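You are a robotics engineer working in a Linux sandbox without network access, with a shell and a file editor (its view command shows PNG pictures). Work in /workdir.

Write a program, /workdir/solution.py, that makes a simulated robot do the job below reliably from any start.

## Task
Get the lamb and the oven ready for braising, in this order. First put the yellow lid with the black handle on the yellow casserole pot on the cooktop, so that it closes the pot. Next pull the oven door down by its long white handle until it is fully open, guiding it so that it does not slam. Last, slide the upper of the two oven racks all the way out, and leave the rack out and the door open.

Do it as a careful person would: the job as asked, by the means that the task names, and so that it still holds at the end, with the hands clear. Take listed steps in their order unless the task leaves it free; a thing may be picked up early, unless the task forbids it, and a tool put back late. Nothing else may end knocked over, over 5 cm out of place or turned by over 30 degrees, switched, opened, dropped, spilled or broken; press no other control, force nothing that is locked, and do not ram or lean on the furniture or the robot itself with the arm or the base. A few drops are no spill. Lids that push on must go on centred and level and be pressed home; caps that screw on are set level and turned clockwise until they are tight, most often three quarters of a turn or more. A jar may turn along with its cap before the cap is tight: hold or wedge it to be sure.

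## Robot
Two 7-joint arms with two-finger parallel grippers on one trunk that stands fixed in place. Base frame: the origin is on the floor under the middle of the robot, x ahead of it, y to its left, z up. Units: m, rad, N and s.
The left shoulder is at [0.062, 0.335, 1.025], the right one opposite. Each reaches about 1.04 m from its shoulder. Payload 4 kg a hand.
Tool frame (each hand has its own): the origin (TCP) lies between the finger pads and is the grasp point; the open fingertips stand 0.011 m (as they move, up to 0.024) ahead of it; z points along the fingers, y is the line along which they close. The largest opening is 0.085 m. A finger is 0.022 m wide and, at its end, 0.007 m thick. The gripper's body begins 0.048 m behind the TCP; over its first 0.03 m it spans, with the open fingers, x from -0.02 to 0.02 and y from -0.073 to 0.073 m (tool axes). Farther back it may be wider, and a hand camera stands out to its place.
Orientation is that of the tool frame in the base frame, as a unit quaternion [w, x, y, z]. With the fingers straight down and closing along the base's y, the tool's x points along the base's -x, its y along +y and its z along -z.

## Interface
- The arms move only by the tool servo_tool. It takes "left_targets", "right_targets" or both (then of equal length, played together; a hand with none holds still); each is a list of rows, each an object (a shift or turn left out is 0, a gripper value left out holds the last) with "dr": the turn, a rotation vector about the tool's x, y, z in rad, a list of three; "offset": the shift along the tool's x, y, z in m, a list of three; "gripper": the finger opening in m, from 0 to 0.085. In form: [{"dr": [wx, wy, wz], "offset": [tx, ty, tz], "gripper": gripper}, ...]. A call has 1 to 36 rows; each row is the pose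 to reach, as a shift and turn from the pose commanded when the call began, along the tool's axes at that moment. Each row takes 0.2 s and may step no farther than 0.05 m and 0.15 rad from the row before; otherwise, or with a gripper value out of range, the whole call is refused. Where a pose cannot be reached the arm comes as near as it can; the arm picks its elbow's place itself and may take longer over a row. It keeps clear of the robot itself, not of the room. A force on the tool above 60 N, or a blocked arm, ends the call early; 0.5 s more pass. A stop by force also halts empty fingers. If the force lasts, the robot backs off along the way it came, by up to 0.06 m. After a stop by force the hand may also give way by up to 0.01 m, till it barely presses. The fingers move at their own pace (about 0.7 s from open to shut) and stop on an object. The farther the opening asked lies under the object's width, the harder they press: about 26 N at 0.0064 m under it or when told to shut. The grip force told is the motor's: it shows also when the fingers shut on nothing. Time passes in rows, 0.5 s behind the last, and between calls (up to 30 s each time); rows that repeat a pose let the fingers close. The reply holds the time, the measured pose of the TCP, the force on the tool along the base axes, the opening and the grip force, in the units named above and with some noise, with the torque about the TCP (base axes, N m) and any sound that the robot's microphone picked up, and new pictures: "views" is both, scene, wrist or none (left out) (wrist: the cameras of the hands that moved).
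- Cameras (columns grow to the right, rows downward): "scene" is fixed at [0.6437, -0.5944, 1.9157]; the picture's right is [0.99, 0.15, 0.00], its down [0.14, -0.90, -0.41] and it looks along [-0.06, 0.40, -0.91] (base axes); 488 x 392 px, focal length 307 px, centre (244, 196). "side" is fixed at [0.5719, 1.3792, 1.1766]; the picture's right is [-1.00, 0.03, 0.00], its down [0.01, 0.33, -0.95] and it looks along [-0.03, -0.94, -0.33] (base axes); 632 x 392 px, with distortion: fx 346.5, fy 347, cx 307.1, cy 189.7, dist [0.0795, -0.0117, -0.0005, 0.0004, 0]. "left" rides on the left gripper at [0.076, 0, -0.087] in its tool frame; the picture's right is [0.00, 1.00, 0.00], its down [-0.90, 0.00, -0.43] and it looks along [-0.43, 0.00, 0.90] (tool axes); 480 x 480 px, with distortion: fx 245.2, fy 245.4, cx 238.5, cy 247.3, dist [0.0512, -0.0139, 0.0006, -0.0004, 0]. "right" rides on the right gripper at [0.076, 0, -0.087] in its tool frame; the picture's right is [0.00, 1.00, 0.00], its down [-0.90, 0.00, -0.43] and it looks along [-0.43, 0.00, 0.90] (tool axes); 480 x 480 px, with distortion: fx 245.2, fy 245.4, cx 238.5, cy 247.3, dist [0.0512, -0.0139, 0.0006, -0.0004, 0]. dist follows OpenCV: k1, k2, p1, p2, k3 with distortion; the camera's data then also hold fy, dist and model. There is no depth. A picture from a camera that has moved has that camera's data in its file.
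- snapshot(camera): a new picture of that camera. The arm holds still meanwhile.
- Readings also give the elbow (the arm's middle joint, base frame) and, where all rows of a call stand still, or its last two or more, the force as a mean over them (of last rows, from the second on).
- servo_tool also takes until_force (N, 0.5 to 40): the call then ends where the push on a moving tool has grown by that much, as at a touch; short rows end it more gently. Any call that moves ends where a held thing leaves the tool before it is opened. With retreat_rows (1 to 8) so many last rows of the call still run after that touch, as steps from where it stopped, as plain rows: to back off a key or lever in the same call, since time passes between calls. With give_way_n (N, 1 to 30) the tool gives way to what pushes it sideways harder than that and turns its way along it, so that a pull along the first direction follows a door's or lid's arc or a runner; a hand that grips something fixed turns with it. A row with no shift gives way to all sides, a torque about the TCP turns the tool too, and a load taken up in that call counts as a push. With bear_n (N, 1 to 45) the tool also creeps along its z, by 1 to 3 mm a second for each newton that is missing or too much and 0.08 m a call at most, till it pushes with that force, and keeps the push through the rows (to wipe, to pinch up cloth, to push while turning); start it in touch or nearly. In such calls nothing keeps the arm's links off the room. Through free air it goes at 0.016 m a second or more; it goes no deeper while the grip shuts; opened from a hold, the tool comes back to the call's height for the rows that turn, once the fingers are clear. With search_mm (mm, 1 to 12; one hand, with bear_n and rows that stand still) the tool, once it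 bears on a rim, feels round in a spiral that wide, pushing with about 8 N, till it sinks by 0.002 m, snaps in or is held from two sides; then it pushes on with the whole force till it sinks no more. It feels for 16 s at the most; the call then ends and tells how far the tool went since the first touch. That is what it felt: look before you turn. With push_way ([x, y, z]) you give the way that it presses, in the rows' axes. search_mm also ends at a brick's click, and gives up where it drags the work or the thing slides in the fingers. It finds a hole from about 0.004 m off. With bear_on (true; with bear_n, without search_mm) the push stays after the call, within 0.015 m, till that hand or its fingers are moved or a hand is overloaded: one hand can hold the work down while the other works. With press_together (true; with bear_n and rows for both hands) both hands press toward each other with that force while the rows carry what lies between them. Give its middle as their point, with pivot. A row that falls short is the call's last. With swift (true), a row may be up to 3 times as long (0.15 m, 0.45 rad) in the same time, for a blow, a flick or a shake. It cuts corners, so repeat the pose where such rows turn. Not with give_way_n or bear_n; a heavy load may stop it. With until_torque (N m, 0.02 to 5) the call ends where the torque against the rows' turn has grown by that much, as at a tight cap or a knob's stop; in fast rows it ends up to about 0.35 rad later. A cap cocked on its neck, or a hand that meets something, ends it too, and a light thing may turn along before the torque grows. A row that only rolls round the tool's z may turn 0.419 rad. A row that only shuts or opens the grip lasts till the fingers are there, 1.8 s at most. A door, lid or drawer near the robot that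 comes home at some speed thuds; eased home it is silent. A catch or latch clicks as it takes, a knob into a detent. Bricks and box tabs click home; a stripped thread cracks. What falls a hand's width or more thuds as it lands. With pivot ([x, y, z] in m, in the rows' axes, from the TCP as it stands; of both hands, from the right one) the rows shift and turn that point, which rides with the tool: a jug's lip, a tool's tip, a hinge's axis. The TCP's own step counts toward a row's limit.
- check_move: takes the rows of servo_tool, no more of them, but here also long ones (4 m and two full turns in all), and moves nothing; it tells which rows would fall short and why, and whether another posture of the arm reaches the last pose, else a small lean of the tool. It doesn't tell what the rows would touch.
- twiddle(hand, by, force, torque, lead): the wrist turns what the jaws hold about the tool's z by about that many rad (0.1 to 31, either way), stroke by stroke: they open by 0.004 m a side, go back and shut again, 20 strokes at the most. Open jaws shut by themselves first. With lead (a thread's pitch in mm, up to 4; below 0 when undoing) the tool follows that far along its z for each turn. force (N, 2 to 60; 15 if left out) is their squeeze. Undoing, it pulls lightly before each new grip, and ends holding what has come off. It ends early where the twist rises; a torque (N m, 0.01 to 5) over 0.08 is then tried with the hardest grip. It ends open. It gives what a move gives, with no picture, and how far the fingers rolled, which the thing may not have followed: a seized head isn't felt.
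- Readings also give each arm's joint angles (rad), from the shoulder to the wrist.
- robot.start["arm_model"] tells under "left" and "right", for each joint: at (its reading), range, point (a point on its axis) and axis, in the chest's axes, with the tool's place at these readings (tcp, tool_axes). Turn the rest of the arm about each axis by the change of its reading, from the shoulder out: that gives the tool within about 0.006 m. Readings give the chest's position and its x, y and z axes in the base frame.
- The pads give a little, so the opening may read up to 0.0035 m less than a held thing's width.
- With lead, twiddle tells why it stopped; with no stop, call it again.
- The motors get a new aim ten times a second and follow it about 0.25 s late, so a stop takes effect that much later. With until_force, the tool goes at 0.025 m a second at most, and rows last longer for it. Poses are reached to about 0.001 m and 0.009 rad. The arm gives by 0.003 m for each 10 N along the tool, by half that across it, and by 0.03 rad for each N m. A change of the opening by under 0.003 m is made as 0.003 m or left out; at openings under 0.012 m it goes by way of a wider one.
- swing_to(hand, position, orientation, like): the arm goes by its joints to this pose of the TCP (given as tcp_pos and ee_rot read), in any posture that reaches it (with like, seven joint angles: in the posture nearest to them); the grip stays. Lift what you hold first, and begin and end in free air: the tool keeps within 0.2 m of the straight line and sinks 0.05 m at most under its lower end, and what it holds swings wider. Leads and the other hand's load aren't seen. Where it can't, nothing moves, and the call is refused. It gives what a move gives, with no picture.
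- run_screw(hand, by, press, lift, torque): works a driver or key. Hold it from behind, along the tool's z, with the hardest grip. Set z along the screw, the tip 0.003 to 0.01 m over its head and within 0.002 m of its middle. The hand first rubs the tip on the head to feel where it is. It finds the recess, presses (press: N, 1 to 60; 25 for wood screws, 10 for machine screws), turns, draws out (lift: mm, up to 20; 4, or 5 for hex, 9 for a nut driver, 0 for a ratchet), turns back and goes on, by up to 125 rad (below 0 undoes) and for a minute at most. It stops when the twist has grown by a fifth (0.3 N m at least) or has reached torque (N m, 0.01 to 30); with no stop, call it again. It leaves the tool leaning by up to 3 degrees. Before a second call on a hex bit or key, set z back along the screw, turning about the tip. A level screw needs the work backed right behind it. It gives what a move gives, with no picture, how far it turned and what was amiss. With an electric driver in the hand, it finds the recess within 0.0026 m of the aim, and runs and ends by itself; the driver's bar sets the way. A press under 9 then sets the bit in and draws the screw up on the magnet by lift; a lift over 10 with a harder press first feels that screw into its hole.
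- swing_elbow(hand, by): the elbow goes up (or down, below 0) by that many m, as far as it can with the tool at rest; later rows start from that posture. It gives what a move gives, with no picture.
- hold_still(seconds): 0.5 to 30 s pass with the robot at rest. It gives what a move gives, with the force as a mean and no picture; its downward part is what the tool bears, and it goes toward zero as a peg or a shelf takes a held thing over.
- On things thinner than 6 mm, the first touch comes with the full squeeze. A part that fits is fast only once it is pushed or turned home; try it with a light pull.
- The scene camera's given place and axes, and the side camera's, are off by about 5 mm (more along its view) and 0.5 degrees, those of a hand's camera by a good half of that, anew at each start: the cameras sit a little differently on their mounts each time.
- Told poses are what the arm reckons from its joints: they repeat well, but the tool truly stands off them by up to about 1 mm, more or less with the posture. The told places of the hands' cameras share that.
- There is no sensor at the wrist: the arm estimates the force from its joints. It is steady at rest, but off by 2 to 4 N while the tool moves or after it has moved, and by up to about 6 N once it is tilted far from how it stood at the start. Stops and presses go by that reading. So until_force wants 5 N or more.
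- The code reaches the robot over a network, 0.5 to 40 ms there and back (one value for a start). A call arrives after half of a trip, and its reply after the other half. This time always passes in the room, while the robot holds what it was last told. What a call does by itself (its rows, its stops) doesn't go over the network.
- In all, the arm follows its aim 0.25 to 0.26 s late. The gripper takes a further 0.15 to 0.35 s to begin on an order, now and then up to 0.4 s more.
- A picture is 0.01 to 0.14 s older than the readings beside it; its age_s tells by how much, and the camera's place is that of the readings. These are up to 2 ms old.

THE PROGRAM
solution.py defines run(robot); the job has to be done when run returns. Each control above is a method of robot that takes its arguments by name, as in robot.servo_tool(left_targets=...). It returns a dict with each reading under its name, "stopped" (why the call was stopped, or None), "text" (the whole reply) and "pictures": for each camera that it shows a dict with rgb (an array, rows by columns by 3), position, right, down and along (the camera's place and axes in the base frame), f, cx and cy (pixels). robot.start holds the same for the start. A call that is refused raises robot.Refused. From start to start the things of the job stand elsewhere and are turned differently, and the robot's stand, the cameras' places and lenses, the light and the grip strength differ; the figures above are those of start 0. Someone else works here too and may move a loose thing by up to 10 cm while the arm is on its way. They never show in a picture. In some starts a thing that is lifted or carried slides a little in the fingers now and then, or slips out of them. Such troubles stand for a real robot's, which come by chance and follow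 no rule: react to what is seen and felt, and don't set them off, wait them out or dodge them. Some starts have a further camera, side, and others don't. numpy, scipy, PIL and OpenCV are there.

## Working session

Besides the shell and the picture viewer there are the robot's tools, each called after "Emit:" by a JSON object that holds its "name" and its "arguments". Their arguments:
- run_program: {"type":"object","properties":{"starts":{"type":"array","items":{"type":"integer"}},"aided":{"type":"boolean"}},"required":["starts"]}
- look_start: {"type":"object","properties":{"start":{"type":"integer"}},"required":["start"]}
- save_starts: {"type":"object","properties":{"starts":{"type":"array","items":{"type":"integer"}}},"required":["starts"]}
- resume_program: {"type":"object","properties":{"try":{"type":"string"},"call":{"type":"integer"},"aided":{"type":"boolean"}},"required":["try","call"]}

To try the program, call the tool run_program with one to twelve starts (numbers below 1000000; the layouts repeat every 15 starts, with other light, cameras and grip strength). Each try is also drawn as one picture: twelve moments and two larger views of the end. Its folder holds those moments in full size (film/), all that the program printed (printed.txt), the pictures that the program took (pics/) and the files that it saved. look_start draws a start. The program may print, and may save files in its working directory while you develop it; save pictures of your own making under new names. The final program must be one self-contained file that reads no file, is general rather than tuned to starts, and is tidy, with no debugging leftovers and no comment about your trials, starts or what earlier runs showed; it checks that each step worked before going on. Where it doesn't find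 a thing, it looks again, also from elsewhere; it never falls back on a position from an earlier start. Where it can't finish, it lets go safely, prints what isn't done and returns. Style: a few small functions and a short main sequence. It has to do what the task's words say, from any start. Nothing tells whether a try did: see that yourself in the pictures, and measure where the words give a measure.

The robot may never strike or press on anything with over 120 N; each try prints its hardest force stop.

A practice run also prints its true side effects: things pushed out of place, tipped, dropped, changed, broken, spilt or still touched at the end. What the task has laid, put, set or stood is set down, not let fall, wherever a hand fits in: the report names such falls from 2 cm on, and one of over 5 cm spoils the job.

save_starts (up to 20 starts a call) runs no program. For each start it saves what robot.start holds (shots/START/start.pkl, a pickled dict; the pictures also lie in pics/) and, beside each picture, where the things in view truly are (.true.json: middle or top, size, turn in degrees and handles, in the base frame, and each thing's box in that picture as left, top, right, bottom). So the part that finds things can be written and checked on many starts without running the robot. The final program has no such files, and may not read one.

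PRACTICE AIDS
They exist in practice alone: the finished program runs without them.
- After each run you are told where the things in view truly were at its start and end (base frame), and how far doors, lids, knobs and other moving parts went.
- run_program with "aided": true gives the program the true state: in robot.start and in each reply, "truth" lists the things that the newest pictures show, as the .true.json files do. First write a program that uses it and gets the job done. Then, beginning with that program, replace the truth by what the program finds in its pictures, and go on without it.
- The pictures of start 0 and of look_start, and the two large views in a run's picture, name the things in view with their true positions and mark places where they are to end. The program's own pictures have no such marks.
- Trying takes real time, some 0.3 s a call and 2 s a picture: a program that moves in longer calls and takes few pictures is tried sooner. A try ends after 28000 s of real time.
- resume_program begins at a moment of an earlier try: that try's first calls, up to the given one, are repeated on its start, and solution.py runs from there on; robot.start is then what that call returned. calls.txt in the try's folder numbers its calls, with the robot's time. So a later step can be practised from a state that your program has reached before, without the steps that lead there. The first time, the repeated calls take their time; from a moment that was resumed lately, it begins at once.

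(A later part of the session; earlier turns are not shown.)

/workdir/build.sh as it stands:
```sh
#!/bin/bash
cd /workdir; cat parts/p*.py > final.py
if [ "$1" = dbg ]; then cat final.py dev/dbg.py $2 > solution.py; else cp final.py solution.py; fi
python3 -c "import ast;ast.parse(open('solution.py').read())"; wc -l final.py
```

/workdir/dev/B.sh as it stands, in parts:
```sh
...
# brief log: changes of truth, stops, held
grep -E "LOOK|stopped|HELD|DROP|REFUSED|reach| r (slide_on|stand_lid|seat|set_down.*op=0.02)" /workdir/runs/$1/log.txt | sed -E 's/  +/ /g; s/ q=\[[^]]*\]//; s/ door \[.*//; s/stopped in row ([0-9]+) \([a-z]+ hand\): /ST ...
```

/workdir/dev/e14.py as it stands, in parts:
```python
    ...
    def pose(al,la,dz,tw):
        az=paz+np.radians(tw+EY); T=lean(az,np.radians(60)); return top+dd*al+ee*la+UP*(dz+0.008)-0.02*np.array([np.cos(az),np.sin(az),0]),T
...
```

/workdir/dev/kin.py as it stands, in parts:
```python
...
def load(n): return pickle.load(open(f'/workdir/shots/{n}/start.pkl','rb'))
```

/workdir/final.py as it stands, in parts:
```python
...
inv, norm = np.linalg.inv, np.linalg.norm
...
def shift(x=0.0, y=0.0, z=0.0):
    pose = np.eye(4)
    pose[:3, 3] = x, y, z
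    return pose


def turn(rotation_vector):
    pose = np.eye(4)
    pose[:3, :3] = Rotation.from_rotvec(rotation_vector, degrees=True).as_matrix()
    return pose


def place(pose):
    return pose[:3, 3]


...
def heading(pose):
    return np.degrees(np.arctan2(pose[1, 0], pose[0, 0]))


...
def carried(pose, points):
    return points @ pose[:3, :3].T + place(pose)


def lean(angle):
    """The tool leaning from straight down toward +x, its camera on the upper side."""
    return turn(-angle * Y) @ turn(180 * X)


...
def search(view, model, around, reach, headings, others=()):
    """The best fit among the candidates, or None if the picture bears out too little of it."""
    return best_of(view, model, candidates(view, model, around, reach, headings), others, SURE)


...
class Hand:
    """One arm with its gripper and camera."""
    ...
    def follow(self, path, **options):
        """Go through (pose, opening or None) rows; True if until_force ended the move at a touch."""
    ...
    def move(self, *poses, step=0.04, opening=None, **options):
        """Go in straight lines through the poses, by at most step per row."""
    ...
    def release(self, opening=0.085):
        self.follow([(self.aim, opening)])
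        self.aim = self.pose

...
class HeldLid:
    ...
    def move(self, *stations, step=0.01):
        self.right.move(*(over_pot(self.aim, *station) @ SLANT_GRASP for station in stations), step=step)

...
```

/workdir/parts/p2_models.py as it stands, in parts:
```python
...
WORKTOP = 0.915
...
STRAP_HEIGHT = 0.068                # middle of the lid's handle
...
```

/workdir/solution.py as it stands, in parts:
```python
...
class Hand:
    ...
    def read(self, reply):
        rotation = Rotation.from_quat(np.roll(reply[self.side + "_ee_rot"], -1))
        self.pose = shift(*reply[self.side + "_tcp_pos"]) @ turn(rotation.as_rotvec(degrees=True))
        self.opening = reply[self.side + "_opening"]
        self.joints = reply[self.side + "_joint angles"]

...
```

```bash
cd /workdir && grep -E "left the tool" runs/042_start29/log.txt | sed -E 's/  +/ /g; s/ q=\[[^]]*\]//; s/stopped in row ([0-9]+).*/row \1/' | awk 'NR%5==1' | cut -c1-130; echo; for s in 9 62 34; do grep -B1 -E "left the tool" runs/042_start$s/log.txt | sed -E 's/  +/ /g; s/ q=\[[^]]*\]//; s/stopped in row ([0-9]+).*/row \1/' | cut -c1-130; done; grep -h CLOSES runs/042*/log.txt
```

```text
 49.1 r advance_lid p=[ 0.5307 -0.4469 1.1509] F=[-1.6 1. 0.7] op=0.0 g16 row 7
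 169.4 r advance_lid p=[ 0.5405 -0.4427 1.0948] F=[1.5 2.3 1.6] op=0.0 g16 row 5
 246.4 r advance_lid p=[ 0.5237 -0.4254 1.1492] F=[-0.3 1.1 0.4] op=0.0 g12 row 7
 339.1 r advance_lid p=[ 0.5485 -0.4355 1.0864] F=[-1. 3.4 1.7] op=0.0 g12 row 5
 436.2 r advance_lid p=[ 0.5213 -0.4478 1.1219] F=[0.7 3.5 1.4] op=0.0 g14 row 6
 552.1 r advance_lid p=[ 0.5306 -0.4451 1.1517] F=[-1.7 2.3 1.6] op=0.0 g16 row 7
 666.7 r advance_lid p=[ 0.5322 -0.4462 1.1518] F=[-0.1 3.8 4. ] op=0.0 g12 row 7
 780.4 r advance_lid p=[ 0.5165 -0.4467 1.1508] F=[0.8 3.1 0.8] op=0.0 g16 row 7
 894.6 r advance_lid p=[ 0.5298 -0.4454 1.0902] F=[ 0.9 4.2 -0.2] op=0.0 g16 row 5
 989.8 r advance_lid p=[ 0.506 -0.4528 1.0968] F=[0.3 1.4 0.5] op=0.0 g16 row 5
1103.5 r advance_lid p=[ 0.5415 -0.4401 1.1396] F=[-0.8 4.1 0. ] op=0.0 g11 row 7
1203.0 r advance_lid p=[ 0.5443 -0.4425 1.1586] F=[1.2 2.8 0.5] op=0.0 g15 row 7
1283.0 r advance_lid p=[ 0.5308 -0.4268 1.1282] F=[1.1 2.7 1.8] op=0.0 g16 row 6

 32.5 r stand_lid p=[ 0.5137 -0.524 1.0072] F=[ 0.9 -1.4 -16.5] op=0.0216 g42 
 33.9 r stand_lid p=[ 0.5778 -0.4262 1.0088] F=[-0.2 -1.5 -0.3] op=0.0 g34 row 5
--
 64.1 r take_lid p=[ 0.5708 -0.4141 0.98 ] F=[ 4. -1.5 2.1] op=0.022 g42 
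 65.7 r advance_lid p=[ 0.5703 -0.4142 1.1091] F=[ 3.7 -2. 0.9] op=0.0 g34 row 6
 48.7 r take_lid p=[ 0.5775 -0.4186 0.9799] F=[ 3.7 -0.4 -0.4] op=0.0221 g30 
 49.8 r advance_lid p=[ 0.5763 -0.4189 1.0667] F=[ 3.5 -0.2 -0.4] op=0.0 g22 row 4
 32.7 r stand_lid p=[ 0.4308 -0.3834 1.0075] F=[ 0.1 0.3 -16.6] op=0.0216 g24 
 34.2 r stand_lid p=[ 0.5071 -0.4233 1.0082] F=[-0.1 0.2 -1.6] op=0.0 g19 row 6
      CLOSES True [-1.3  0.3  1. ] [-0.5 -0.2 -0.8]
      CLOSES True [-0.6  0.7  1.5] [-0.8 -0.1 -0.3]
      CLOSES True [-0.7 -2.4  0.4] [-0.6  0.2 -1.4]
      CLOSES True [-0.  -1.5  0.2] [-0.5  0.1 -0.2]
      CLOSES True [-0.6  0.3  1.2] [-0.6  0.1 -0. ]
      CLOSES True [-1.5 -2.1  0.5] [-0.8 -0.6 -0.6]
      CLOSES True [-0.4 -2.6 -0.5] [-0.5  0.1 -0.4]
```

```bash
cd /workdir && ls -lt dev | head -24; cat dev/x2.py | head -60; cat dev/H.py
```

```text
total 13884
-rw-r--r-- 1 agent agent     987 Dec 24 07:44 x4.py
-rw-r--r-- 1 agent agent  871215 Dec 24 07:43 da.png
-rw-r--r-- 1 agent agent     946 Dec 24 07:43 da.py
-rw-r--r-- 1 agent agent    2667 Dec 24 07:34 dbg.py
-rw-r--r-- 1 agent agent    2431 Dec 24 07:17 c6.py
-rw-r--r-- 1 agent agent    1008 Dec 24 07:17 c8.py
-rw-r--r-- 1 agent agent  916695 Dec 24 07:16 a.png
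-rw-r--r-- 1 agent agent     504 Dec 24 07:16 c5.py
-rw-r--r-- 1 agent agent    1785 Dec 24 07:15 c7.py
-rw-r--r-- 1 agent agent     721 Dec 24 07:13 M.py
-rw-r--r-- 1 agent agent     780 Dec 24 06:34 x3.py
-rw-r--r-- 1 agent agent     994 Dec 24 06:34 c4.py
-rw-r--r-- 1 agent agent    1061 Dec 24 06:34 c3.py
-rwxr-xr-x 1 agent agent     464 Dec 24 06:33 B.sh
-rw-r--r-- 1 agent agent     969 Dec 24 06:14 H.py
-rw-r--r-- 1 agent agent    1263 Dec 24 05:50 S.py
-rw-r--r-- 1 agent agent    1051 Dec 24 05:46 c2.py
-rw-r--r-- 1 agent agent     815 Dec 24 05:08 c1.py
-rw-r--r-- 1 agent agent     943 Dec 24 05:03 x2.py
-rw-r--r-- 1 agent agent    1502 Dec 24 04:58 x1.py
-rwxr-xr-x 1 agent agent     302 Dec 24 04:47 L.sh
-rw-r--r-- 1 agent agent    1038 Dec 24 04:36 t5.py
-rw-r--r-- 1 agent agent     855 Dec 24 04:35 t4.py

def _tl(r):
    r=r.snapshot(camera='right'); tr=r['truth']; tr=tr['things'] if isinstance(tr,dict) else tr
    t=[t for t in tr if t['name']=='casserole lid'][0]; return t
def run(robot):
    robot.start=robot.hold_still(seconds=0.5)
    left, right = Hand(robot, "left"), Hand(robot, "right")
    for ln in (60,):
      for dx in (-0.012,-0.016,-0.02,-0.025,-0.03):
        t=_tl(robot); lid=shift(*t['centre'][:2],WORKTOP)@turn(((t['yaw']+90)%180-90)*Z)
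        right.move(lid@shift(dx,0,STRAP_HEIGHT)@lean(ln)@shift(z=-0.06),opening=0.05)
        out=[]
        for dz in (0.004,0.001,-0.002,-0.005,-0.008):
            G=shift(dx,0,STRAP_HEIGHT+dz)@lean(ln)
            right.move(lid@G,step=0.02); right.follow([(right.aim,0)])
            out.append((dz,round((place(inv(lid)@right.pose)[2]-STRAP_HEIGHT)*1000,1).item(),right.opening)); right.follow([(right.aim,0.05)])
        print(ln,dx,out)
        right.move(lid@G@shift(z=-0.1))
exec(open('/workdir/dev/T.py').read())
import re
for d in sorted(sum((glob.glob('/workdir/runs/'+p) for p in sys.argv[1:]),[]),key=lambda d:(d.split('_')[0],int(d.split('start')[-1]))):
    try: log=open(d+'/log.txt').read().split('\n')
    except: continue
    if not any('left the' in l for l in log): continue
    out=[]; pp=None; pt=0; pop=1
    for l in log:
        m=re.match(r'\s*([\d.]+) r (\w+)\s+p=\[([^\]]*)\] F=\[([^\]]*)\] op=([\d.]+) q=\[([^\]]*)\](.*)',l)
        if m:
            t=float(m[1]); p,F=(np.array(m[k].split(),float) for k in (3,4)); op=float(m[5])
            if 0.018<pop<0.026 and op<0.03:
                out.append('%s(%.1fs %.0fh %+.0fv)%s'%(m[2][:5],t-pt,1000*norm((p-pp)[:2]),1000*(p-pp)[2],' XX' if 'left the' in m[7] else ''))
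            elif 0.018<op<0.026: out.append('\n   ')
            pp,pt,pop=p,t,op
        m=re.search(r'HELD.*aimz (\S+)',l)
        if m: out.append('a'+m[1])
    print(d.split('/')[-1],' '.join(out))
```

```bash
cd /workdir && python3 dev/S.py '042*' | cut -c1-420; grep -E "HELD" runs/042_start29/log.txt | cut -c1-110 | head -20; for s in 29 51 9 68 72 62 32 34; do grep -m1 -E "take_lid.*op=0.02" runs/042_start$s/log.txt | grep -oE " g[0-9]+" ; done | tr '\n' ' '
```

```text
042_start9 !!stand_lid g34  5  left the tool; the  !!advance_lid g34  6  left the tool; the  [-347,129,58,t1 ~ -347,125,59,t-1 a0.5] [-190,3,58,t2 ~ -189,-1,58,t-1 a2.1] sl z2.2 F3/-8 q0.98 [-31,3,0,t0 ~ -31,-0,0,t-0 a1.9] sl z2.6 F3/-6 q0.87 se z0.9 F4/-5 q0.61 [-2,3,-2,t1 ~ -1,-1,-1,t0 a2.1] se z-0.8 F6/-5 q0.59
042_start29 !!advance_lid g16  7  left the tool; the  !!advance_lid g17  6  left the tool; the  !!advance_lid g16  6  left the tool; the  !!advance_lid g14  7  left the tool; the  !!advance_lid g16  7  left the tool; the  !!take_lid g0  right hand out of reach, approached as far as the arm can: row 6  !!take_lid g0  right hand out of reach, approached as far as the arm can: row 7  !!advance_lid g16  5  left the tool;
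042_start32 [-341,126,54,t2 ~ -339,124,55,t-1 a4.0] [-193,0,59,t2 ~ -192,-5,58,t-2 a5.7] sl z5.2 F2/-12 q0.96 [-31,3,0,t0 ~ -30,3,1,t0 a3.6] sl z5.0 F3/-10 q0.89 se z3.2 F2/-10 q0.63 [-3,-2,-2,t1 ~ -4,-2,-0,t1 a3.6] se z6.9 F2/-9 q0.59 [-2,0,-4,t0 ~ -2,1,-2,t0 a8.7] se z7.4 F4/-9 q0.56 [0,0,-4,t0 ~ -0,0,-2,t-0 a9.5] se z7.7 F2/-10 q0.56
042_start34 !!stand_lid g19  6  left the tool; the  [-349,132,58,t3 ~ -350,127,59,t-2 a0.9] [-189,1,57,t4 ~ -187,-4,56,t-4 a2.4] sl z2.5 F2/-9 q1.13 [-29,-2,0,t0 ~ -28,-2,2,t-0 a0.5] sl z2.4 F2/-10 q1.09 se z1.8 F5/-5 q0.89 [-2,-2,-2,t1 ~ -3,-3,2,t0 a0.3] se z-0.8 F0/-6 q0.84
042_start51 [-345,127,56,t1 ~ -342,129,58,t1 a-2.1] [-192,-3,57,t1 ~ -192,-6,58,t-0 a-0.3] sl z0.6 F1/-12 q1.00 [-32,0,0,t0 ~ -31,-3,1,t-0 a-0.3] sl z0.5 F4/-10 q0.92 se z-2.9 F3/-8 q0.66
042_start62 !!advance_lid g22  4  left the tool; the  [-345,120,60,t0 ~ -344,122,62,t0 a-2.6] [-191,-2,57,t1 ~ -189,-2,57,t-0 a-0.6] sl z6.6 F4/-10 q0.95 [-31,-0,0,t0 ~ -31,0,1,t0 a5.4] sl z6.8 F2/-8 q0.85 se z5.0 F1/-7 q0.60 [-2,-1,-2,t1 ~ -1,-3,-0,t-0 a5.3] se z3.1 F7/-8 q0.57
042_start68 [-351,131,59,t2 ~ -347,129,60,t-1 a-0.7] [-194,-1,59,t3 ~ -191,-5,59,t-2 a1.4] sl z0.4 F1/-9 q0.96 [-31,1,0,t0 ~ -30,0,2,t0 a-1.4] sl z0.4 F1/-6 q0.90 se z-1.5 F2/-6 q0.66 [-3,-3,-2,t1 ~ -2,-4,1,t-0 a-2.0] se z-3.6 F2/-5 q0.62
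042_start72 [-348,123,59,t1 ~ -349,118,60,t-0 a0.3] [-190,0,58,t1 ~ -190,-3,58,t-1 a1.4] sl z1.0 F2/-11 q0.97 [-29,0,0,t0 ~ -29,-0,0,t-0 a0.6] sl z0.9 F1/-10 q0.90 se z-2.8 F4/-7 q0.65
 g20  g38  g42  g44  g44  g30  g31  g24 
```

```bash
cd /workdir && cat dev/x1.py; for d in $(ls -d runs/02[2-9]* runs/03[0-3]* 2>/dev/null); do n=$(wc -l < $d/printed.txt); grep -qE "^(60|55|65|50|45|\()" $d/printed.txt && { echo == $d $n; head -24 $d/printed.txt | cut -c1-200; }; done 2>/dev/null | head -90
```

```text
def _tl(r):
    r=r.snapshot(camera='right'); tr=r['truth']; tr=tr['things'] if isinstance(tr,dict) else tr
    t=[t for t in tr if t['name']=='casserole lid'][0]; return t
def run(robot):
    robot.start=robot.hold_still(seconds=0.5)
    left, right = Hand(robot, "left"), Hand(robot, "right")
    pot=shift(0.922,-0.38,WORKTOP)@turn(30*Z)
    for dx,dz,ln in ((-0.012,-0.004,60),(-0.02,-0.004,60),(-0.012,-0.004,66),(-0.02,0.008,60)):
        G=shift(dx,0,STRAP_HEIGHT+dz)@lean(ln)
        t=_tl(robot); lid=shift(*t['centre'][:2],WORKTOP)@turn(((t['yaw']+90)%180-90)*Z)
        print('grasp',dx,dz,ln)
        def rep(tag):
            t=_tl(robot); exp=right.pose@inv(G)@shift(z=0.037)
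            print('  ',tag,np.round((np.array(t['centre'])-place(exp))*1000,1),'tilt',t.get('tilt'),'handtilt %.1f'%tilt(exp),'op',right.opening,np.round(right.joints,2))
        try:
            right.move(lid@G@shift(z=-0.08),opening=0.085)
            print('  touch',right.move(lid@G,step=0.02,until_force=12)); right.pinch(STRAP_WIDTH); rep('pinched')
            right.move(shift(z=0.04)@lid@G,step=0.025); rep('up4')
            right.move(shift(z=0.14)@lid@G,step=0.025); rep('up14')
            right.move(shift(0.05,0.0,0.14)@lid@G,step=0.03); rep('out')
            right.move(shift(0.0,0.0,0.14)@lid@G,step=0.03); rep('back')
            right.move(shift(0.0,0.0,0.04)@lid@G,step=0.03); rep('down')
        except Failed as e: print('  ',e)
        set_down(right); right.move(lid@G@shift(z=-0.16))
== runs/029_start0 5
60 -0.012 [(0.004, 3.6, 0.0221), (0.001, 0.6, 0.0221), (-0.002, -2.0, 0.0231), (-0.005, -5.7, 0.0244), (-0.008, -7.9, 0.0247)]
60 -0.016 [(0.004, 4.2, 0.0221), (0.001, 0.9, 0.0221), (-0.002, -2.4, 0.0221), (-0.005, -5.4, 0.0229), (-0.008, -8.0, 0.0239)]
60 -0.02 [(0.004, 3.8, 0.0221), (0.001, 0.6, 0.0221), (-0.002, -2.5, 0.0221), (-0.005, -5.6, 0.0224), (-0.008, -8.0, 0.0229)]
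60 -0.025 [(0.004, 3.7, 0.0221), (0.001, 0.4, 0.0221), (-0.002, -2.0, 0.0221), (-0.005, -5.0, 0.0221), (-0.008, -7.7, 0.0216)]
60 -0.03 [(0.004, 3.9, 0.0221), (0.001, 0.5, 0.0221), (-0.002, -2.2, 0.0221), (-0.005, -5.3, 0.0221), (-0.008, -7.9, 0.0216)]
```

```bash
cd /workdir && grep "left the tool" runs/042_start29/log.txt | awk '{print $3}' | sort | uniq -c; grep -c "r stand_lid" runs/042_start29/log.txt; sed -n 22,30p runs/042_start29/calls.txt | cut -c1-100
cat > dev/x5.py <<'EOF'

def _tl(r):
    r=r.snapshot(camera='right'); tr=r['truth']; tr=tr['things'] if isinstance(tr,dict) else tr
    return [t for t in tr if t['name']=='casserole lid'][0]
VAR=[(60,dx,dz) for dx in (-0.021,-0.016,-0.011,-0.006) for dz in (-0.003,0.0,0.003,0.006)]
def run(robot):
    robot.start=robot.hold_still(seconds=0.5)
    left, right = Hand(robot, "left"), Hand(robot, "right")
    home=shift(0.549,-0.442,WORKTOP)@turn(19*Z)
    for ln,dx,dz in VAR:
        G=shift(dx,0,STRAP_HEIGHT+dz)@lean(ln); out=[]
        right.move(home@G@shift(z=-0.14),opening=0.085)
        t=_tl(robot); lid=shift(*t['centre'][:2],WORKTOP)@turn(((t['yaw']+90)%180-90)*Z)
        def rep():
            t=_tl(robot); exp=right.pose@inv(G)@shift(z=0.037)
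            e=carried(turn(-heading(lid)*Z),np.array(t['centre'])-place(exp))*1000
            out.append('x%+.0f z%+.0f t%s op%.1f'%(e[0],e[2],t.get('tilt'),1000*right.opening))
        try:
            right.move(lid@G@shift(z=-0.05))
            right.move(lid@G,step=0.02); right.follow([(right.aim,0)]); rep()
            right.move(shift(z=0.03)@lid@G,step=0.025); rep()
            right.move(shift(z=0.03)@home@G,step=0.03); right.follow([(right.aim,None)]*10); rep()
            right.move(*[shift(z=h)@home@G for h in (0.08,0.03,0.08,0.03)],step=0.026); rep()
            right.move(shift(z=0.006)@home@G,step=0.01)
        except Failed as e: out.append('LOST')
        print(ln,dx,dz,' | '.join(out)); right.release()
EOF
./build.sh dbg dev/x5.py
```

```text
     62 advance_lid
34
22 35.8 s servo_tool
23 36.7 s servo_tool
24 38.2 s servo_tool
25 38.2 s snapshot
26 39.1 s snapshot
27 42.0 s servo_tool
28 42.0 s snapshot
29 43.1 s servo_tool
30 43.1 s snapshot
762 final.py
```

Emit:
{"name": "resume_program", "arguments": {"try": "042_start29", "call": 24, "aided": true}}

```text
start 29: the program ran to its end; ended at 202 s after 181 calls; force stops 0; side effects: none; picture: runs/043_start29/film.png
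truly, at the start (base frame, m): casserole lid middle [0.491, -0.386, 0.952], turned -120.0 degrees; casserole pot middle [0.922, -0.38, 0.97], turned -150.0 degrees; oven door middle [0.834, 0.057, 0.516], turned to -0.0 degrees (shut 0.0, open 88.0); front right burner knob middle [0.597, -0.144, 0.848], turned to 0.0 degrees (shut 0.0, open 190.0)
truly, at the end (base frame, m): casserole lid middle [0.563, -0.438, 0.952], turned -162.0 degrees; casserole pot middle [0.922, -0.38, 0.97], turned -150.0 degrees; oven door middle [0.834, 0.057, 0.516], turned to -0.0 degrees (shut 0.0, open 88.0); back right burner knob middle [0.667, -0.073, 0.848], turned to 0.0 degrees (shut 0.0, open 190.0); top kitchen unit drawer middle [0.482, -0.561, 0.79], slid to 0.0 (shut 0.0, open 0.635); front right burner knob middle [0.597, -0.144, 0.848], turned to 0.0 degrees (shut 0.0, open 190.0); pink cutting board middle [0.637, -0.707, 0.922], turned -135.0 degrees; oven dial middle [0.816, 0.075, 0.848], turned to 0.0 degrees (shut 0.0, open 240.0); onion wedge middle [0.872, -0.328, 0.969], turned -1.0 degrees; onion wedge middle [0.917, -0.302, 0.97], turned 27.0 degrees; lamb shank middle [0.909, -0.426, 0.952], turned 31.0 degrees; lamb shank middle [0.873, -0.366, 0.952], turned -146.0 degrees; onion wedge middle [0.951, -0.342, 0.981], turned 167.0 degrees; mushroom gills middle [0.382, -0.783, 0.958], turned -115.0 degrees; mushroom gills middle [0.348, -0.767, 0.958], turned -115.0 degrees; mushroom gills middle [0.385, -0.796, 0.958], turned -115.0 degrees
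truly, parts that move: oven door turns from 0 (shut) to 88 (open) degrees: -0 at the start, -0 to -0 on the way, -0 at the end; front right burner knob turns from 0 (shut) to 190 (open) degrees: 0 at the start, 0 to 0 on the way, 0 at the end; oven dial turns from 0 (shut) to 240 (open) degrees: 0 at the start, 0 to 0 on the way, 0 at the end; back right burner knob turns from 0 (shut) to 190 (open) degrees: 0 at the start, 0 to 0 on the way, 0 at the end; back left burner knob turns from 0 (shut) to 190 (open) degrees: 0 at the start, 0 to 0 on the way, 0 at the end; front left burner knob turns from 0 (shut) to 190 (open) degrees: 0 at the start, 0 to 0 on the way, 0 at the end; top kitchen unit drawer slides from 0 (shut) to 635 (open) mm: 0 at the start, 0 to 0 on the way, 0 at the end; second kitchen unit drawer slides from 0 (shut) to 635 (open) mm: 0 at the start, 0 to 0 on the way, 0 at the end
60 -0.021 -0.003 x+0 z+0 t0 op22.0 | x+2 z-13 t2 op22.0 | LOST
60 -0.021 0.0 x+0 z+0 t0 op22.0 | x-0 z-8 t1 op22.0 | x-2 z-23 t2 op22.0 | LOST
60 -0.021 0.003 x+0 z+0 t0 op22.0 | x-1 z-10 t1 op22.0 | LOST
60 -0.021 0.006 x+0 z-0 t0 op22.0 | x-3 z-15 t5 op22.0 | LOST
60 -0.016 -0.003 x+0 z-0 t0 op22.0 | x-3 z-11 t6 op22.0 | x-2 z-26 t0 op22.0 | LOST
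60 -0.016 0.0 x+0 z-0 t0 op22.0 | x+1 z-13 t2 op22.0 | LOST
60 -0.016 0.003 x+0 z+0 t0 op22.0 | x+0 z-19 t1 op22.0 | LOST
60 -0.016 0.006 x+1 z-0 t0 op22.0 | x+0 z-14 t0 op22.0 | LOST
60 -0.011 -0.003 x+0 z+0 t0 op24.0 | x-6 z-9 t9 op23.6 | x-7 z-10 t9 op23.6 | LOST
60 -0.011 0.0 x-1 z+0 t0 op22.4 | x+2 z-14 t5 op22.0 | LOST
60 -0.011 0.003 x+0 z+0 t0 op22.0 | x+1 z-19 t2 op22.0 | LOST
60 -0.011 0.006 x+0 z+0 t0 op22.0 | x+4 z-11 t8 op22.0 | LOST
60 -0.006 -0.003 x-1 z-0 t0 op24.0 | x+1 z-15 t4 op22.0 | x+1 z-16 t5 op22.0 | LOST
60 -0.006 0.0 x+0 z-0 t0 op22.0 | x+3 z-9 t7 op22.0 | x+4 z-11 t9 op22.0 | LOST
60 -0.006 0.003 x-0 z-1 t0 op22.0 | x+4 z-11 t7 op22.0 | x+5 z-11 t7 op22.0 | LOST
60 -0.006 0.006 x-0 z-0 t0 op22.0 | x+1 z-21 t3 op22.0 | LOST
```

```bash
cd /workdir && cat > dev/x5.py <<'EOF'

def _tl(r):
    r=r.snapshot(camera='right'); tr=r['truth']; tr=tr['things'] if isinstance(tr,dict) else tr
    return [t for t in tr if t['name']=='casserole lid'][0]
VAR=[(ln,d,0,0) for ln in (0,20,35,48,60) for d in (-0.01,0,0.006)]+[(60,-0.015,0,20),(60,-0.015,0,-20),(60,-0.015,0,35)]
def grasp(ln,d,s,roll): return shift(0,0,STRAP_HEIGHT)@turn(roll*X)@lean(ln)@shift(s,0,d)
def run(robot):
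    robot.start=robot.hold_still(seconds=0.5)
    left, right = Hand(robot, "left"), Hand(robot, "right")
    home=shift(0.549,-0.442,WORKTOP)@turn(19*Z)
    for v in VAR:
        G=grasp(*v); out=[]
        right.move(home@G@shift(z=-0.14),opening=0.085)
        t=_tl(robot); lid=shift(*t['centre'][:2],WORKTOP)@turn(((t['yaw']+90)%180-90)*Z)
        def rep():
            t=_tl(robot); exp=right.pose@inv(G)@shift(z=0.037)
            e=carried(turn(-heading(lid)*Z),np.array(t['centre'])-place(exp))*1000
            out.append('x%+.0f z%+.0f t%s op%.1f'%(e[0],e[2],t.get('tilt'),1000*right.opening))
        try:
            right.move(lid@G@shift(z=-0.05),opening=0.06)
            right.move(lid@G,step=0.02); right.follow([(right.aim,0)]); out.append('op%.1f'%(1000*right.opening))
            right.move(shift(z=0.06)@lid@G,step=0.013); rep()
            right.move(shift(z=0.06)@home@G,step=0.03); right.follow([(right.aim,None)]*10); rep()
            right.move(*[shift(z=h)@home@G for h in (0.11,0.06,0.11,0.06)],step=0.026); rep()
            right.move(shift(z=0.006)@home@G,step=0.015)
        except Failed as e: out.append('LOST')
        print(*v,' | '.join(out)); right.release(0.06); right.move(right.aim@shift(z=-0.08))
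EOF
./build.sh dbg dev/x5.py
```

```text
762 final.py
```

Emit:
{"name": "resume_program", "arguments": {"try": "042_start29", "call": 24, "aided": true}}

```text
start 29: the program ran to its end; ended at 317 s after 234 calls; force stops 0; side effects: casserole lid was dropped, not set down; casserole lid was let fall 7 cm into its place; picture: runs/044_start29/film.png
truly, at the start (base frame, m): casserole lid middle [0.491, -0.386, 0.952], turned -120.0 degrees; casserole pot middle [0.922, -0.38, 0.97], turned -150.0 degrees; oven door middle [0.834, 0.057, 0.516], turned to -0.0 degrees (shut 0.0, open 88.0); front right burner knob middle [0.597, -0.144, 0.848], turned to 0.0 degrees (shut 0.0, open 190.0)
truly, at the end (base frame, m): casserole lid middle [0.546, -0.445, 0.952], turned -166.0 degrees; casserole pot middle [0.922, -0.38, 0.97], turned -150.0 degrees; oven door middle [0.834, 0.057, 0.516], turned to -0.0 degrees (shut 0.0, open 88.0); back right burner knob middle [0.667, -0.073, 0.848], turned to 0.0 degrees (shut 0.0, open 190.0); front right burner knob middle [0.597, -0.144, 0.848], turned to 0.0 degrees (shut 0.0, open 190.0); oven dial middle [0.816, 0.075, 0.848], turned to 0.0 degrees (shut 0.0, open 240.0); onion wedge middle [0.872, -0.328, 0.969], turned -1.0 degrees; onion wedge middle [0.917, -0.302, 0.97], turned 27.0 degrees; pink cutting board middle [0.637, -0.707, 0.922], turned -135.0 degrees; top kitchen unit drawer middle [0.482, -0.561, 0.79], slid to 0.0 (shut 0.0, open 0.635); mushroom gills middle [0.348, -0.767, 0.958], turned -115.0 degrees; lamb shank middle [0.873, -0.366, 0.952], turned -146.0 degrees; mushroom gills middle [0.385, -0.796, 0.958], turned -115.0 degrees; onion wedge middle [0.951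, -0.342, 0.981], turned 167.0 degrees; portobello mushroom middle [0.354, -0.799, 0.951], turned -115.0 degrees; mushroom gills middle [0.377, -0.816, 0.958], turned -115.0 degrees
truly, parts that move: oven door turns from 0 (shut) to 88 (open) degrees: -0 at the start, -0 to -0 on the way, -0 at the end; front right burner knob turns from 0 (shut) to 190 (open) degrees: 0 at the start, 0 to 0 on the way, 0 at the end; back right burner knob turns from 0 (shut) to 190 (open) degrees: 0 at the start, 0 to 0 on the way, 0 at the end; oven dial turns from 0 (shut) to 240 (open) degrees: 0 at the start, 0 to 0 on the way, 0 at the end; top kitchen unit drawer slides from 0 (shut) to 635 (open) mm: 0 at the start, 0 to 0 on the way, 0 at the end; second kitchen unit drawer slides from 0 (shut) to 635 (open) mm: 0 at the start, 0 to 0 on the way, 0 at the end
0 -0.01 0 0 op21.6 | x+0 z-2 t0 op21.6 | x+0 z-3 t0 op21.6 | x+0 z-11 t0 op22.0
0 0 0 0 op21.2 | x+1 z+4 t0 op21.6 | x+0 z+4 t0 op21.6 | x+1 z-6 t1 op21.6
0 0.006 0 0 op21.6 | x-1 z-2 t0 op21.6 | x-1 z-2 t0 op21.6 | x-0 z-11 t1 op21.6
20 -0.01 0 0 op21.6 | x+4 z-7 t8 op22.0 | x+3 z-7 t8 op22.0 | x+4 z-13 t7 op22.0
20 0 0 0 op21.6 | x+3 z-11 t10 op22.0 | x+4 z-12 t11 op22.0 | x+4 z-23 t11 op22.0
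20 0.006 0 0 op21.6 | x+6 z-15 t9 op21.6 | x+7 z-16 t9 op21.6 | x+7 z-25 t9 op22.0
35 -0.01 0 0 op21.6 | x+4 z-11 t4 op22.0 | x+4 z-11 t4 op22.0 | LOST
35 0 0 0 op21.6 | x+8 z-18 t17 op22.0 | x+9 z-17 t18 op22.0 | LOST
35 0.006 0 0 op21.6 | x+8 z-20 t16 op22.0 | x+9 z-20 t17 op22.0 | x+5 z-35 t11 op21.6 | LOST
48 -0.01 0 0 op22.0 | x+5 z-12 t9 op22.0 | x+5 z-12 t9 op22.0 | LOST
48 0 0 0 op22.0 | x+9 z-21 t18 op22.0 | x+9 z-21 t18 op22.0 | LOST
48 0.006 0 0 op21.6 | x+9 z-20 t19 op22.0 | x+9 z-21 t19 op22.0 | LOST
60 -0.01 0 0 op22.0 | LOST
60 0 0 0 op22.0 | x+10 z-18 t19 op22.0 | x+9 z-19 t19 op22.0 | LOST
60 0.006 0 0 op24.0 | x+8 z-26 t16 op22.0 | x+7 z-30 t14 op22.0 | LOST
60 -0.015 0 20 op24.0 | LOST
60 -0.015 0 -20 op24.0 | LOST
60 -0.015 0 35 op23.6 | x+1 z-3 t23 op20.0 | x+1 z-3 t23 op20.0 | LOST
```

```bash
cd /workdir && python3 - <<'EOF'
import glob,re,collections,numpy as np
G=collections.defaultdict(list)
for f in glob.glob('runs/*/log.txt'):
    n=int(re.search(r'start(\d+)',f)[1])
    for l in open(f):
        m=re.search(r' ([lr]) \w+ .*op=0\.02[12]\d* .* g(\d+)',l)
        if m and int(m[2])>12: G[n].append(int(m[2]))
print(sorted((round(float(np.mean(v)),1),n) for n,v in G.items()))
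EOF
python3 - <<'EOF'
import pickle,numpy as np
s=pickle.load(open('/workdir/shots/29/start.pkl','rb'))
np.set_printoptions(precision=3,suppress=True)
m=s['arm_model']['right']
for j in (m['joints'] if 'joints' in m else m): print(j)
print({k:v for k,v in m.items() if k!='joints'})
EOF
grep -h "reach" /workdir/runs/042_start29/log.txt | sed -E 's/  +/ /g' | cut -c1-200 | head -4; ls /workdir/dev/*.py | tr '\n' ' '
```

```text
[(19.8, 29), (20.5, 13), (20.8, 8), (21.7, 2), (23.8, 16), (23.8, 18), (23.9, 34), (23.9, 71), (26.0, 0), (27.0, 58), (29.9, 5), (29.9, 62), (30.0, 1), (30.8, 32), (32.0, 47), (33.8, 54), (34.6, 19), (37.7, 17), (38.0, 51), (39.8, 22), (41.9, 9), (42.0, 3), (42.7, 65), (42.8, 21), (42.9, 72), (43.9, 20), (44.7, 68)]
at
range
point
axis
slides
tcp
tool_axes
{'at': [0.54646, 0.05166, -0.00244, 1.36589, -0.00035, 1.72351, 2.59199], 'range': [[-3.05433, 3.05433], [-2.19911, 2.19911], [-3.05433, 3.05433], [0.03491, 2.53073], [-3.05433, 3.05433], [-2.04204, 2.04204], [-3.05433, 3.05433]], 'point': [[0.06, -0.33, -0.1284], [0.0628, -0.3346, 0.0], [0.0754, -0.3344, 0.2101], [0.0814, -0.3233, 0.4202], [0.2538, -0.2104, 0.452], [0.343, -0.1556, 0.4682], [0.3429, -0.1554, 0.3007]], 'axis': [[0.0, 0.0, 1.0], [-0.5196, 0.8544, 0.0], [-0.0442, -0.0269, -0.9987], [-0.5217, 0.8531, 0.0001], [-0.8432, -0.5156, -0.1526], [-0.5217, 0.8531, 0.0005], [-0.0001, -0.0007, 1.0]], 'slides': [False, False, False, False, False, False, False], 'tcp': [0.3429, -0.1553, 0.1587], 'tool_axes': [[-1.0, 0.0008, -0.0001], [0.0008, 1.0, 0.0007], [0.0001, 0.0007, -1.0]]}
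 137.4 r take_lid p=[ 0.4472 -0.4843 1.0644] F=[-0.6 3.4 -0.2] op=0.0853 q=[-3.06 -0.58 -1.5 2.06 -1.31 1.81 2.29] g0 right hand out of reach, approached as far as the arm can: row 6 (row 6: joint 1 a
 162.6 r take_lid p=[ 0.4553 -0.4711 1.0424] F=[-0.2 3.4 1.7] op=0.0853 q=[-3.06 -0.59 -1.54 2.23 -1.42 1.75 2.38] g0 right hand out of reach, approached as far as the arm can: row 7 (row 7: joint 1 a
 177.8 r take_lid p=[ 0.4539 -0.4666 1.0402] F=[-0.6 0.6 0.5] op=0.0848 q=[-3.06 -0.53 -1.6 2.26 -1.42 1.67 2.4 ] g0 right hand out of reach, approached as far as the arm can: row 7 (row 7: joint 1 at
 193.1 r take_lid p=[ 0.4573 -0.4648 1.0398] F=[-0.2 2.4 1.6] op=0.0853 q=[-3.06 -0.58 -1.57 2.25 -1.43 1.74 2.41] g0 right hand out of reach, approached as far as the arm can: row 7 (row 7: joint 1 a
/workdir/dev/H.py /workdir/dev/M.py /workdir/dev/S.py /workdir/dev/T.py /workdir/dev/base.py /workdir/dev/c1.py /workdir/dev/c2.py /workdir/dev/c3.py /workdir/dev/c4.py /workdir/dev/c5.py /workdir/dev/c6.py /workdir/dev/c7.py /workdir/dev/c8.py /workdir/dev/cam.py /workdir/dev/da.py /workdir/dev/dbg.py /workdir/dev/e1.py /workdir/dev/e10.py /workdir/dev/e11.py /workdir/dev/e12.py /workdir/dev/e13.py /workdir/dev/e14.py /workdir/dev/e2.py /workdir/dev/e3.py /workdir/dev/e4.py /workdir/dev/e5.py /workdir/dev/e6.py /workdir/dev/e7.py /workdir/dev/e8.py /workdir/dev/e9.py /workdir/dev/grip.py /workdir/dev/k1.py /workdir/dev/k2.py /workdir/dev/k3.py /workdir/dev/k4.py /workdir/dev/kin.py /workdir/dev/mont.py /workdir/dev/shape.py /workdir/dev/srs.py /workdir/dev/summ.py /workdir/dev/t1.py /workdir/dev/t2.py /workdir/dev/t3.py /workdir/dev/t4.py /workdir/dev/t5.py /workdir/dev/v1.py /workdir/dev/v2.py /workdir/dev/x1.py /workdir/dev/x2.py /workdir/dev/x3.py /workdir/dev/x4.py /workdir/dev/x5.py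 
```

```bash
cd /workdir && cat > dev/x5.py <<'EOF'

def _tl(r):
    r=r.snapshot(camera='right'); tr=r['truth']; tr=tr['things'] if isinstance(tr,dict) else tr
    return [t for t in tr if t['name']=='casserole lid'][0]
VAR=eval(open('/workdir/dev/var.txt').read()) if False else VARS
def ease(right,goal,n):
    a=right.aim; w=place(goal)-place(a)
    right.follow([(shift(*w*(1-np.cos(np.pi*k/n))/2)@a,None) for k in range(1,n+1)])
def run(robot):
    robot.start=robot.hold_still(seconds=0.5)
    left, right = Hand(robot, "left"), Hand(robot, "right")
    home=shift(0.549,-0.442,WORKTOP)@turn(19*Z)
    for v in VAR:
        G=shift(v[1]/1000,0,STRAP_HEIGHT+v[2]/1000)@lean(v[0]); out=[]
        right.move(home@G@shift(z=-0.14),opening=0.085)
        t=_tl(robot); lid=shift(*t['centre'][:2],WORKTOP)@turn(((t['yaw']+90)%180-90)*Z)
        def rep():
            t=_tl(robot); exp=right.pose@inv(G)@shift(z=0.037)
            e=carried(turn(-heading(lid)*Z),np.array(t['centre'])-place(exp))*1000
            out.append('x%+.0f z%+.0f t%s op%.1f'%(e[0],e[2],t.get('tilt'),1000*right.opening))
        try:
            right.move(lid@G@shift(z=-0.05),opening=0.06)
            right.move(lid@G,step=0.02); right.follow([(right.aim,0)]); out.append('op%.1f'%(1000*right.opening))
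            ease(right,shift(z=0.06)@lid@G,14); rep()
            ease(right,shift(z=0.06)@shift(*place(home)-place(lid))@lid@G,12); rep()
            right.move(shift(z=0.05)@right.aim,step=0.026); rep()
            right.move(shift(z=-0.05)@right.aim,step=0.026); rep()
            right.move(shift(z=0.006)@home@G,step=0.01)
        except Failed as e: out.append('LOST')
        print(*v,' | '.join(out)); right.release(0.06); right.move(right.aim@shift(z=-0.08))
EOF
sed -i "s/^VAR=.*/VAR=[(60,-21,-3),(60,-21,-5),(60,-24,-5),(60,-25,-8),(60,-18,-6.5),(60,-29,-8),(55,-21,-3),(55,-18.5,-5),(55,-21,-6),(55,-24,-8),(45,-16,-4),(45,-16,-8),(35,-13,-5),(35,-15,0),(20,-12,-4),(0,0,-4)]/" dev/x5.py; ./build.sh dbg dev/x5.py; grep -c "^VAR=\[(60" solution.py
```

```text
762 final.py
1
```

Emit:
{"name": "resume_program", "arguments": {"try": "042_start29", "call": 24, "aided": true}}

```text
start 29: the program ran to its end; ended at 251 s after 171 calls; force stops 0; side effects: casserole lid was dropped, not set down; casserole lid was let fall 6 cm into its place; picture: runs/045_start29/film.png
truly, at the start (base frame, m): casserole lid middle [0.491, -0.386, 0.952], turned -120.0 degrees; casserole pot middle [0.922, -0.38, 0.97], turned -150.0 degrees; oven door middle [0.834, 0.057, 0.516], turned to -0.0 degrees (shut 0.0, open 88.0); front right burner knob middle [0.597, -0.144, 0.848], turned to 0.0 degrees (shut 0.0, open 190.0)
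truly, at the end (base frame, m): casserole lid middle [0.548, -0.441, 0.952], turned -161.0 degrees; casserole pot middle [0.922, -0.38, 0.97], turned -150.0 degrees; oven door middle [0.834, 0.057, 0.516], turned to -0.0 degrees (shut 0.0, open 88.0); back right burner knob middle [0.667, -0.073, 0.848], turned to 0.0 degrees (shut 0.0, open 190.0); front right burner knob middle [0.597, -0.144, 0.848], turned to 0.0 degrees (shut 0.0, open 190.0); top kitchen unit drawer middle [0.482, -0.561, 0.79], slid to 0.0 (shut 0.0, open 0.635); oven dial middle [0.816, 0.075, 0.848], turned to 0.0 degrees (shut 0.0, open 240.0); pink cutting board middle [0.637, -0.707, 0.922], turned -135.0 degrees; onion wedge middle [0.872, -0.328, 0.969], turned -1.0 degrees; onion wedge middle [0.917, -0.302, 0.97], turned 27.0 degrees; lamb shank middle [0.873, -0.366, 0.952], turned -146.0 degrees; lamb shank middle [0.909, -0.426, 0.952], turned 31.0 degrees; onion wedge middle [0.951, -0.342, 0.981], turned 167.0 degrees; mushroom gills middle [0.382, -0.783, 0.958], turned -115.0 degrees; mushroom gills middle [0.348, -0.767, 0.958], turned -115.0 degrees; mushroom gills middle [0.385, -0.796, 0.958], turned -115.0 degrees
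truly, parts that move: oven door turns from 0 (shut) to 88 (open) degrees: -0 at the start, -0 to -0 on the way, -0 at the end; front right burner knob turns from 0 (shut) to 190 (open) degrees: 0 at the start, 0 to 0 on the way, 0 at the end; back right burner knob turns from 0 (shut) to 190 (open) degrees: 0 at the start, 0 to 0 on the way, 0 at the end; oven dial turns from 0 (shut) to 240 (open) degrees: 0 at the start, 0 to 0 on the way, 0 at the end; top kitchen unit drawer slides from 0 (shut) to 635 (open) mm: 0 at the start, 0 to 0 on the way, 0 at the end; second kitchen unit drawer slides from 0 (shut) to 635 (open) mm: 0 at the start, 0 to 0 on the way, 0 at the end
60 -21 -3 op22.0 | LOST
60 -21 -5 op22.4 | LOST
60 -24 -5 op22.0 | LOST
60 -25 -8 op21.6 | LOST
60 -18 -6.5 op23.2 | LOST
60 -29 -8 op21.6 | LOST
55 -21 -3 op22.0 | LOST
55 -18.5 -5 op21.6 | LOST
55 -21 -6 op21.6 | LOST
55 -24 -8 op21.6 | LOST
45 -16 -4 op21.6 | x+1 z-19 t4 op22.0 | x+1 z-20 t4 op22.0 | x-12 z-96 t9 op4.4 | LOST
45 -16 -8 op21.6 | x+1 z-25 t1 op22.0 | x-0 z-25 t0 op22.0 | LOST
35 -13 -5 op21.6 | x+3 z-20 t7 op22.0 | x+2 z-20 t7 op22.0 | x+1 z-24 t5 op22.0 | x-1 z-31 t0 op21.6 | LOST
35 -15 0 op21.6 | x+1 z-17 t2 op22.0 | x+1 z-16 t2 op22.0 | x+0 z-19 t0 op22.0 | x-4 z-25 t6 op22.0 | LOST
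20 -12 -4 op21.6 | x-1 z-7 t3 op21.6 | x-2 z-7 t3 op21.6 | x-1 z-12 t3 op21.6 | x-1 z-15 t1 op22.0
0 0 -4 op21.6 | x-0 z+0 t0 op21.6 | x-1 z-0 t0 op21.6 | x-1 z-2 t0 op21.6 | x-1 z-2 t1 op21.6
```

```bash
cd /workdir && grep -E " r (find_lid|close_pot)" runs/042_start29/log.txt | sed -E 's/  +/ /g; s/F=\[[^]]*\] op=[0-9.]+ //' | head -12 | cut -c1-110; echo; for d in runs/042_start{9,62,34} runs/035_start{13,16}; do grep -E " r (find_lid|seat)" $d/log.txt | sed -E 's/.* r (....).* q=\[ *([^]]*)\].*/\1 \2/; s/  +/ /g' | tr '\n' '|' | cut -c1-330; echo; done
```

```text
 17.4 r close_pot p=[ 0.343 -0.1556 1.1836] q=[ 0.59 0.05 0.05 1.37 -0. 1.73 0.01] g0 
 19.1 r find_lid p=[ 0.4069 -0.3338 1.2146] q=[ 0.3 -0.1 0.36 1.44 -0.07 1.55 0.39] g0 
 38.2 r find_lid p=[ 0.5504 -0.4429 1.2156] q=[ 0.03 0.35 0.63 0.96 -0.41 1.71 0.79] g0 
 53.6 r find_lid p=[ 0.5494 -0.4421 1.2153] q=[-0.17 0.33 0.26 0.96 -0.26 1.67 0.68] g0 
 68.5 r find_lid p=[ 0.5501 -0.4419 1.2158] q=[-0.38 0.33 -0.1 0.94 -0.11 1.66 0.59] g0 
 84.6 r find_lid p=[ 0.5502 -0.4418 1.2152] q=[-0.58 0.36 -0.46 0.94 0.04 1.65 0.51] g0 
 102.6 r find_lid p=[ 0.5499 -0.4421 1.2157] q=[-0.56 0.36 -0.43 0.94 0.02 1.64 0.51] g0 
 118.0 r find_lid p=[ 0.5506 -0.4426 1.2156] q=[-0.77 0.44 -0.87 0.92 0.25 1.66 0.37] g0 
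 133.5 r find_lid p=[ 0.5505 -0.442 1.2145] q=[-2.93 -0.51 -1.89 0.92 -0.77 1.86 1.01] g0 
 140.9 r find_lid p=[ 0.3601 -0.5077 1.2154] q=[-2.59 -0.27 -1.36 1.34 -0.55 1.82 1.41] g0 
 158.7 r find_lid p=[ 0.5509 -0.4414 1.2155] q=[-2.89 -0.56 -1.72 0.92 -0.88 1.91 1.06] g0 
 173.9 r find_lid p=[ 0.55 -0.4428 1.2144] q=[-2.88 -0.59 -1.64 0.93 -0.94 1.94 1.09] g0 

find 0.44 -0.01 0.43 1.36 -0.08 1.54 0.32|find 0.11 0.44 0.72 0.84 -0.49 1.74 0.72|find 0.1 0.44 0.69 0.84 -0.48 1.74 0.73|find -0.03 0.42 0.4 0.83 -0.33 1.71 0.63|seat -0.19 0.99 0.2 0.61 -1.09 0.94 1.17|seat -0.19 1. 0.2 0.59 -1.07 0.95 1.15|find -0.25 0.44 0.16 1.31 -1.06 0.79 1.27|

find 0.34 0.02 0.34 1.34 -0.09 1.54 0.31|find -0.07 0.43 0.34 0.81 -0.3 1.7 0.61|find -0.2 0.43 0.06 0.79 -0.16 1.7 0.52|seat -0.24 0.98 0.02 0.6 -0.88 0.88 1.09|seat -0.24 1. 0.01 0.57 -0.88 0.9 1.09|find -0.4 0.46 -0.07 1.3 -0.94 0.72 1.23|

find 0.37 -0.09 0.41 1.43 -0.05 1.55 0.34|find 0.06 0.36 0.69 0.96 -0.43 1.71 0.77|find 0.05 0.36 0.67 0.96 -0.42 1.71 0.77|seat -0.08 0.9 0.58 0.89 -1.47 1.02 1.37|seat -0.11 0.92 0.56 0.84 -1.47 1.06 1.37|find -0.02 0.42 0.65 1.42 -1.33 0.98 1.45|

find 0.41 0.02 0.44 1.33 -0.1 1.54 0.34|find 0.03 0.46 0.58 0.79 -0.44 1.74 0.68|find -0.1 0.44 0.29 0.79 -0.29 1.71 0.6 |seat -0.22 1. 0.09 0.53 -0.94 0.95 1.08|seat -0.23 1.01 0.08 0.51 -0.94 0.95 1.08|find -0.37 0.47 0. 1.27 -0.99 0.77 1.25|

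find 0.45 0.01 0.44 1.34 -0.08 1.54 0.3 |find 0.12 0.46 0.74 0.82 -0.51 1.76 0.7 |seat -0.09 0.98 0.5 0.68 -1.35 0.96 1.21|seat -0.13 1.01 0.48 0.6 -1.35 1.01 1.2 |seat -0.13 1.02 0.47 0.6 -1.34 1.01 1.2 |find -0.05 0.48 0.52 1.3 -1.25 0.92 1.34|
```

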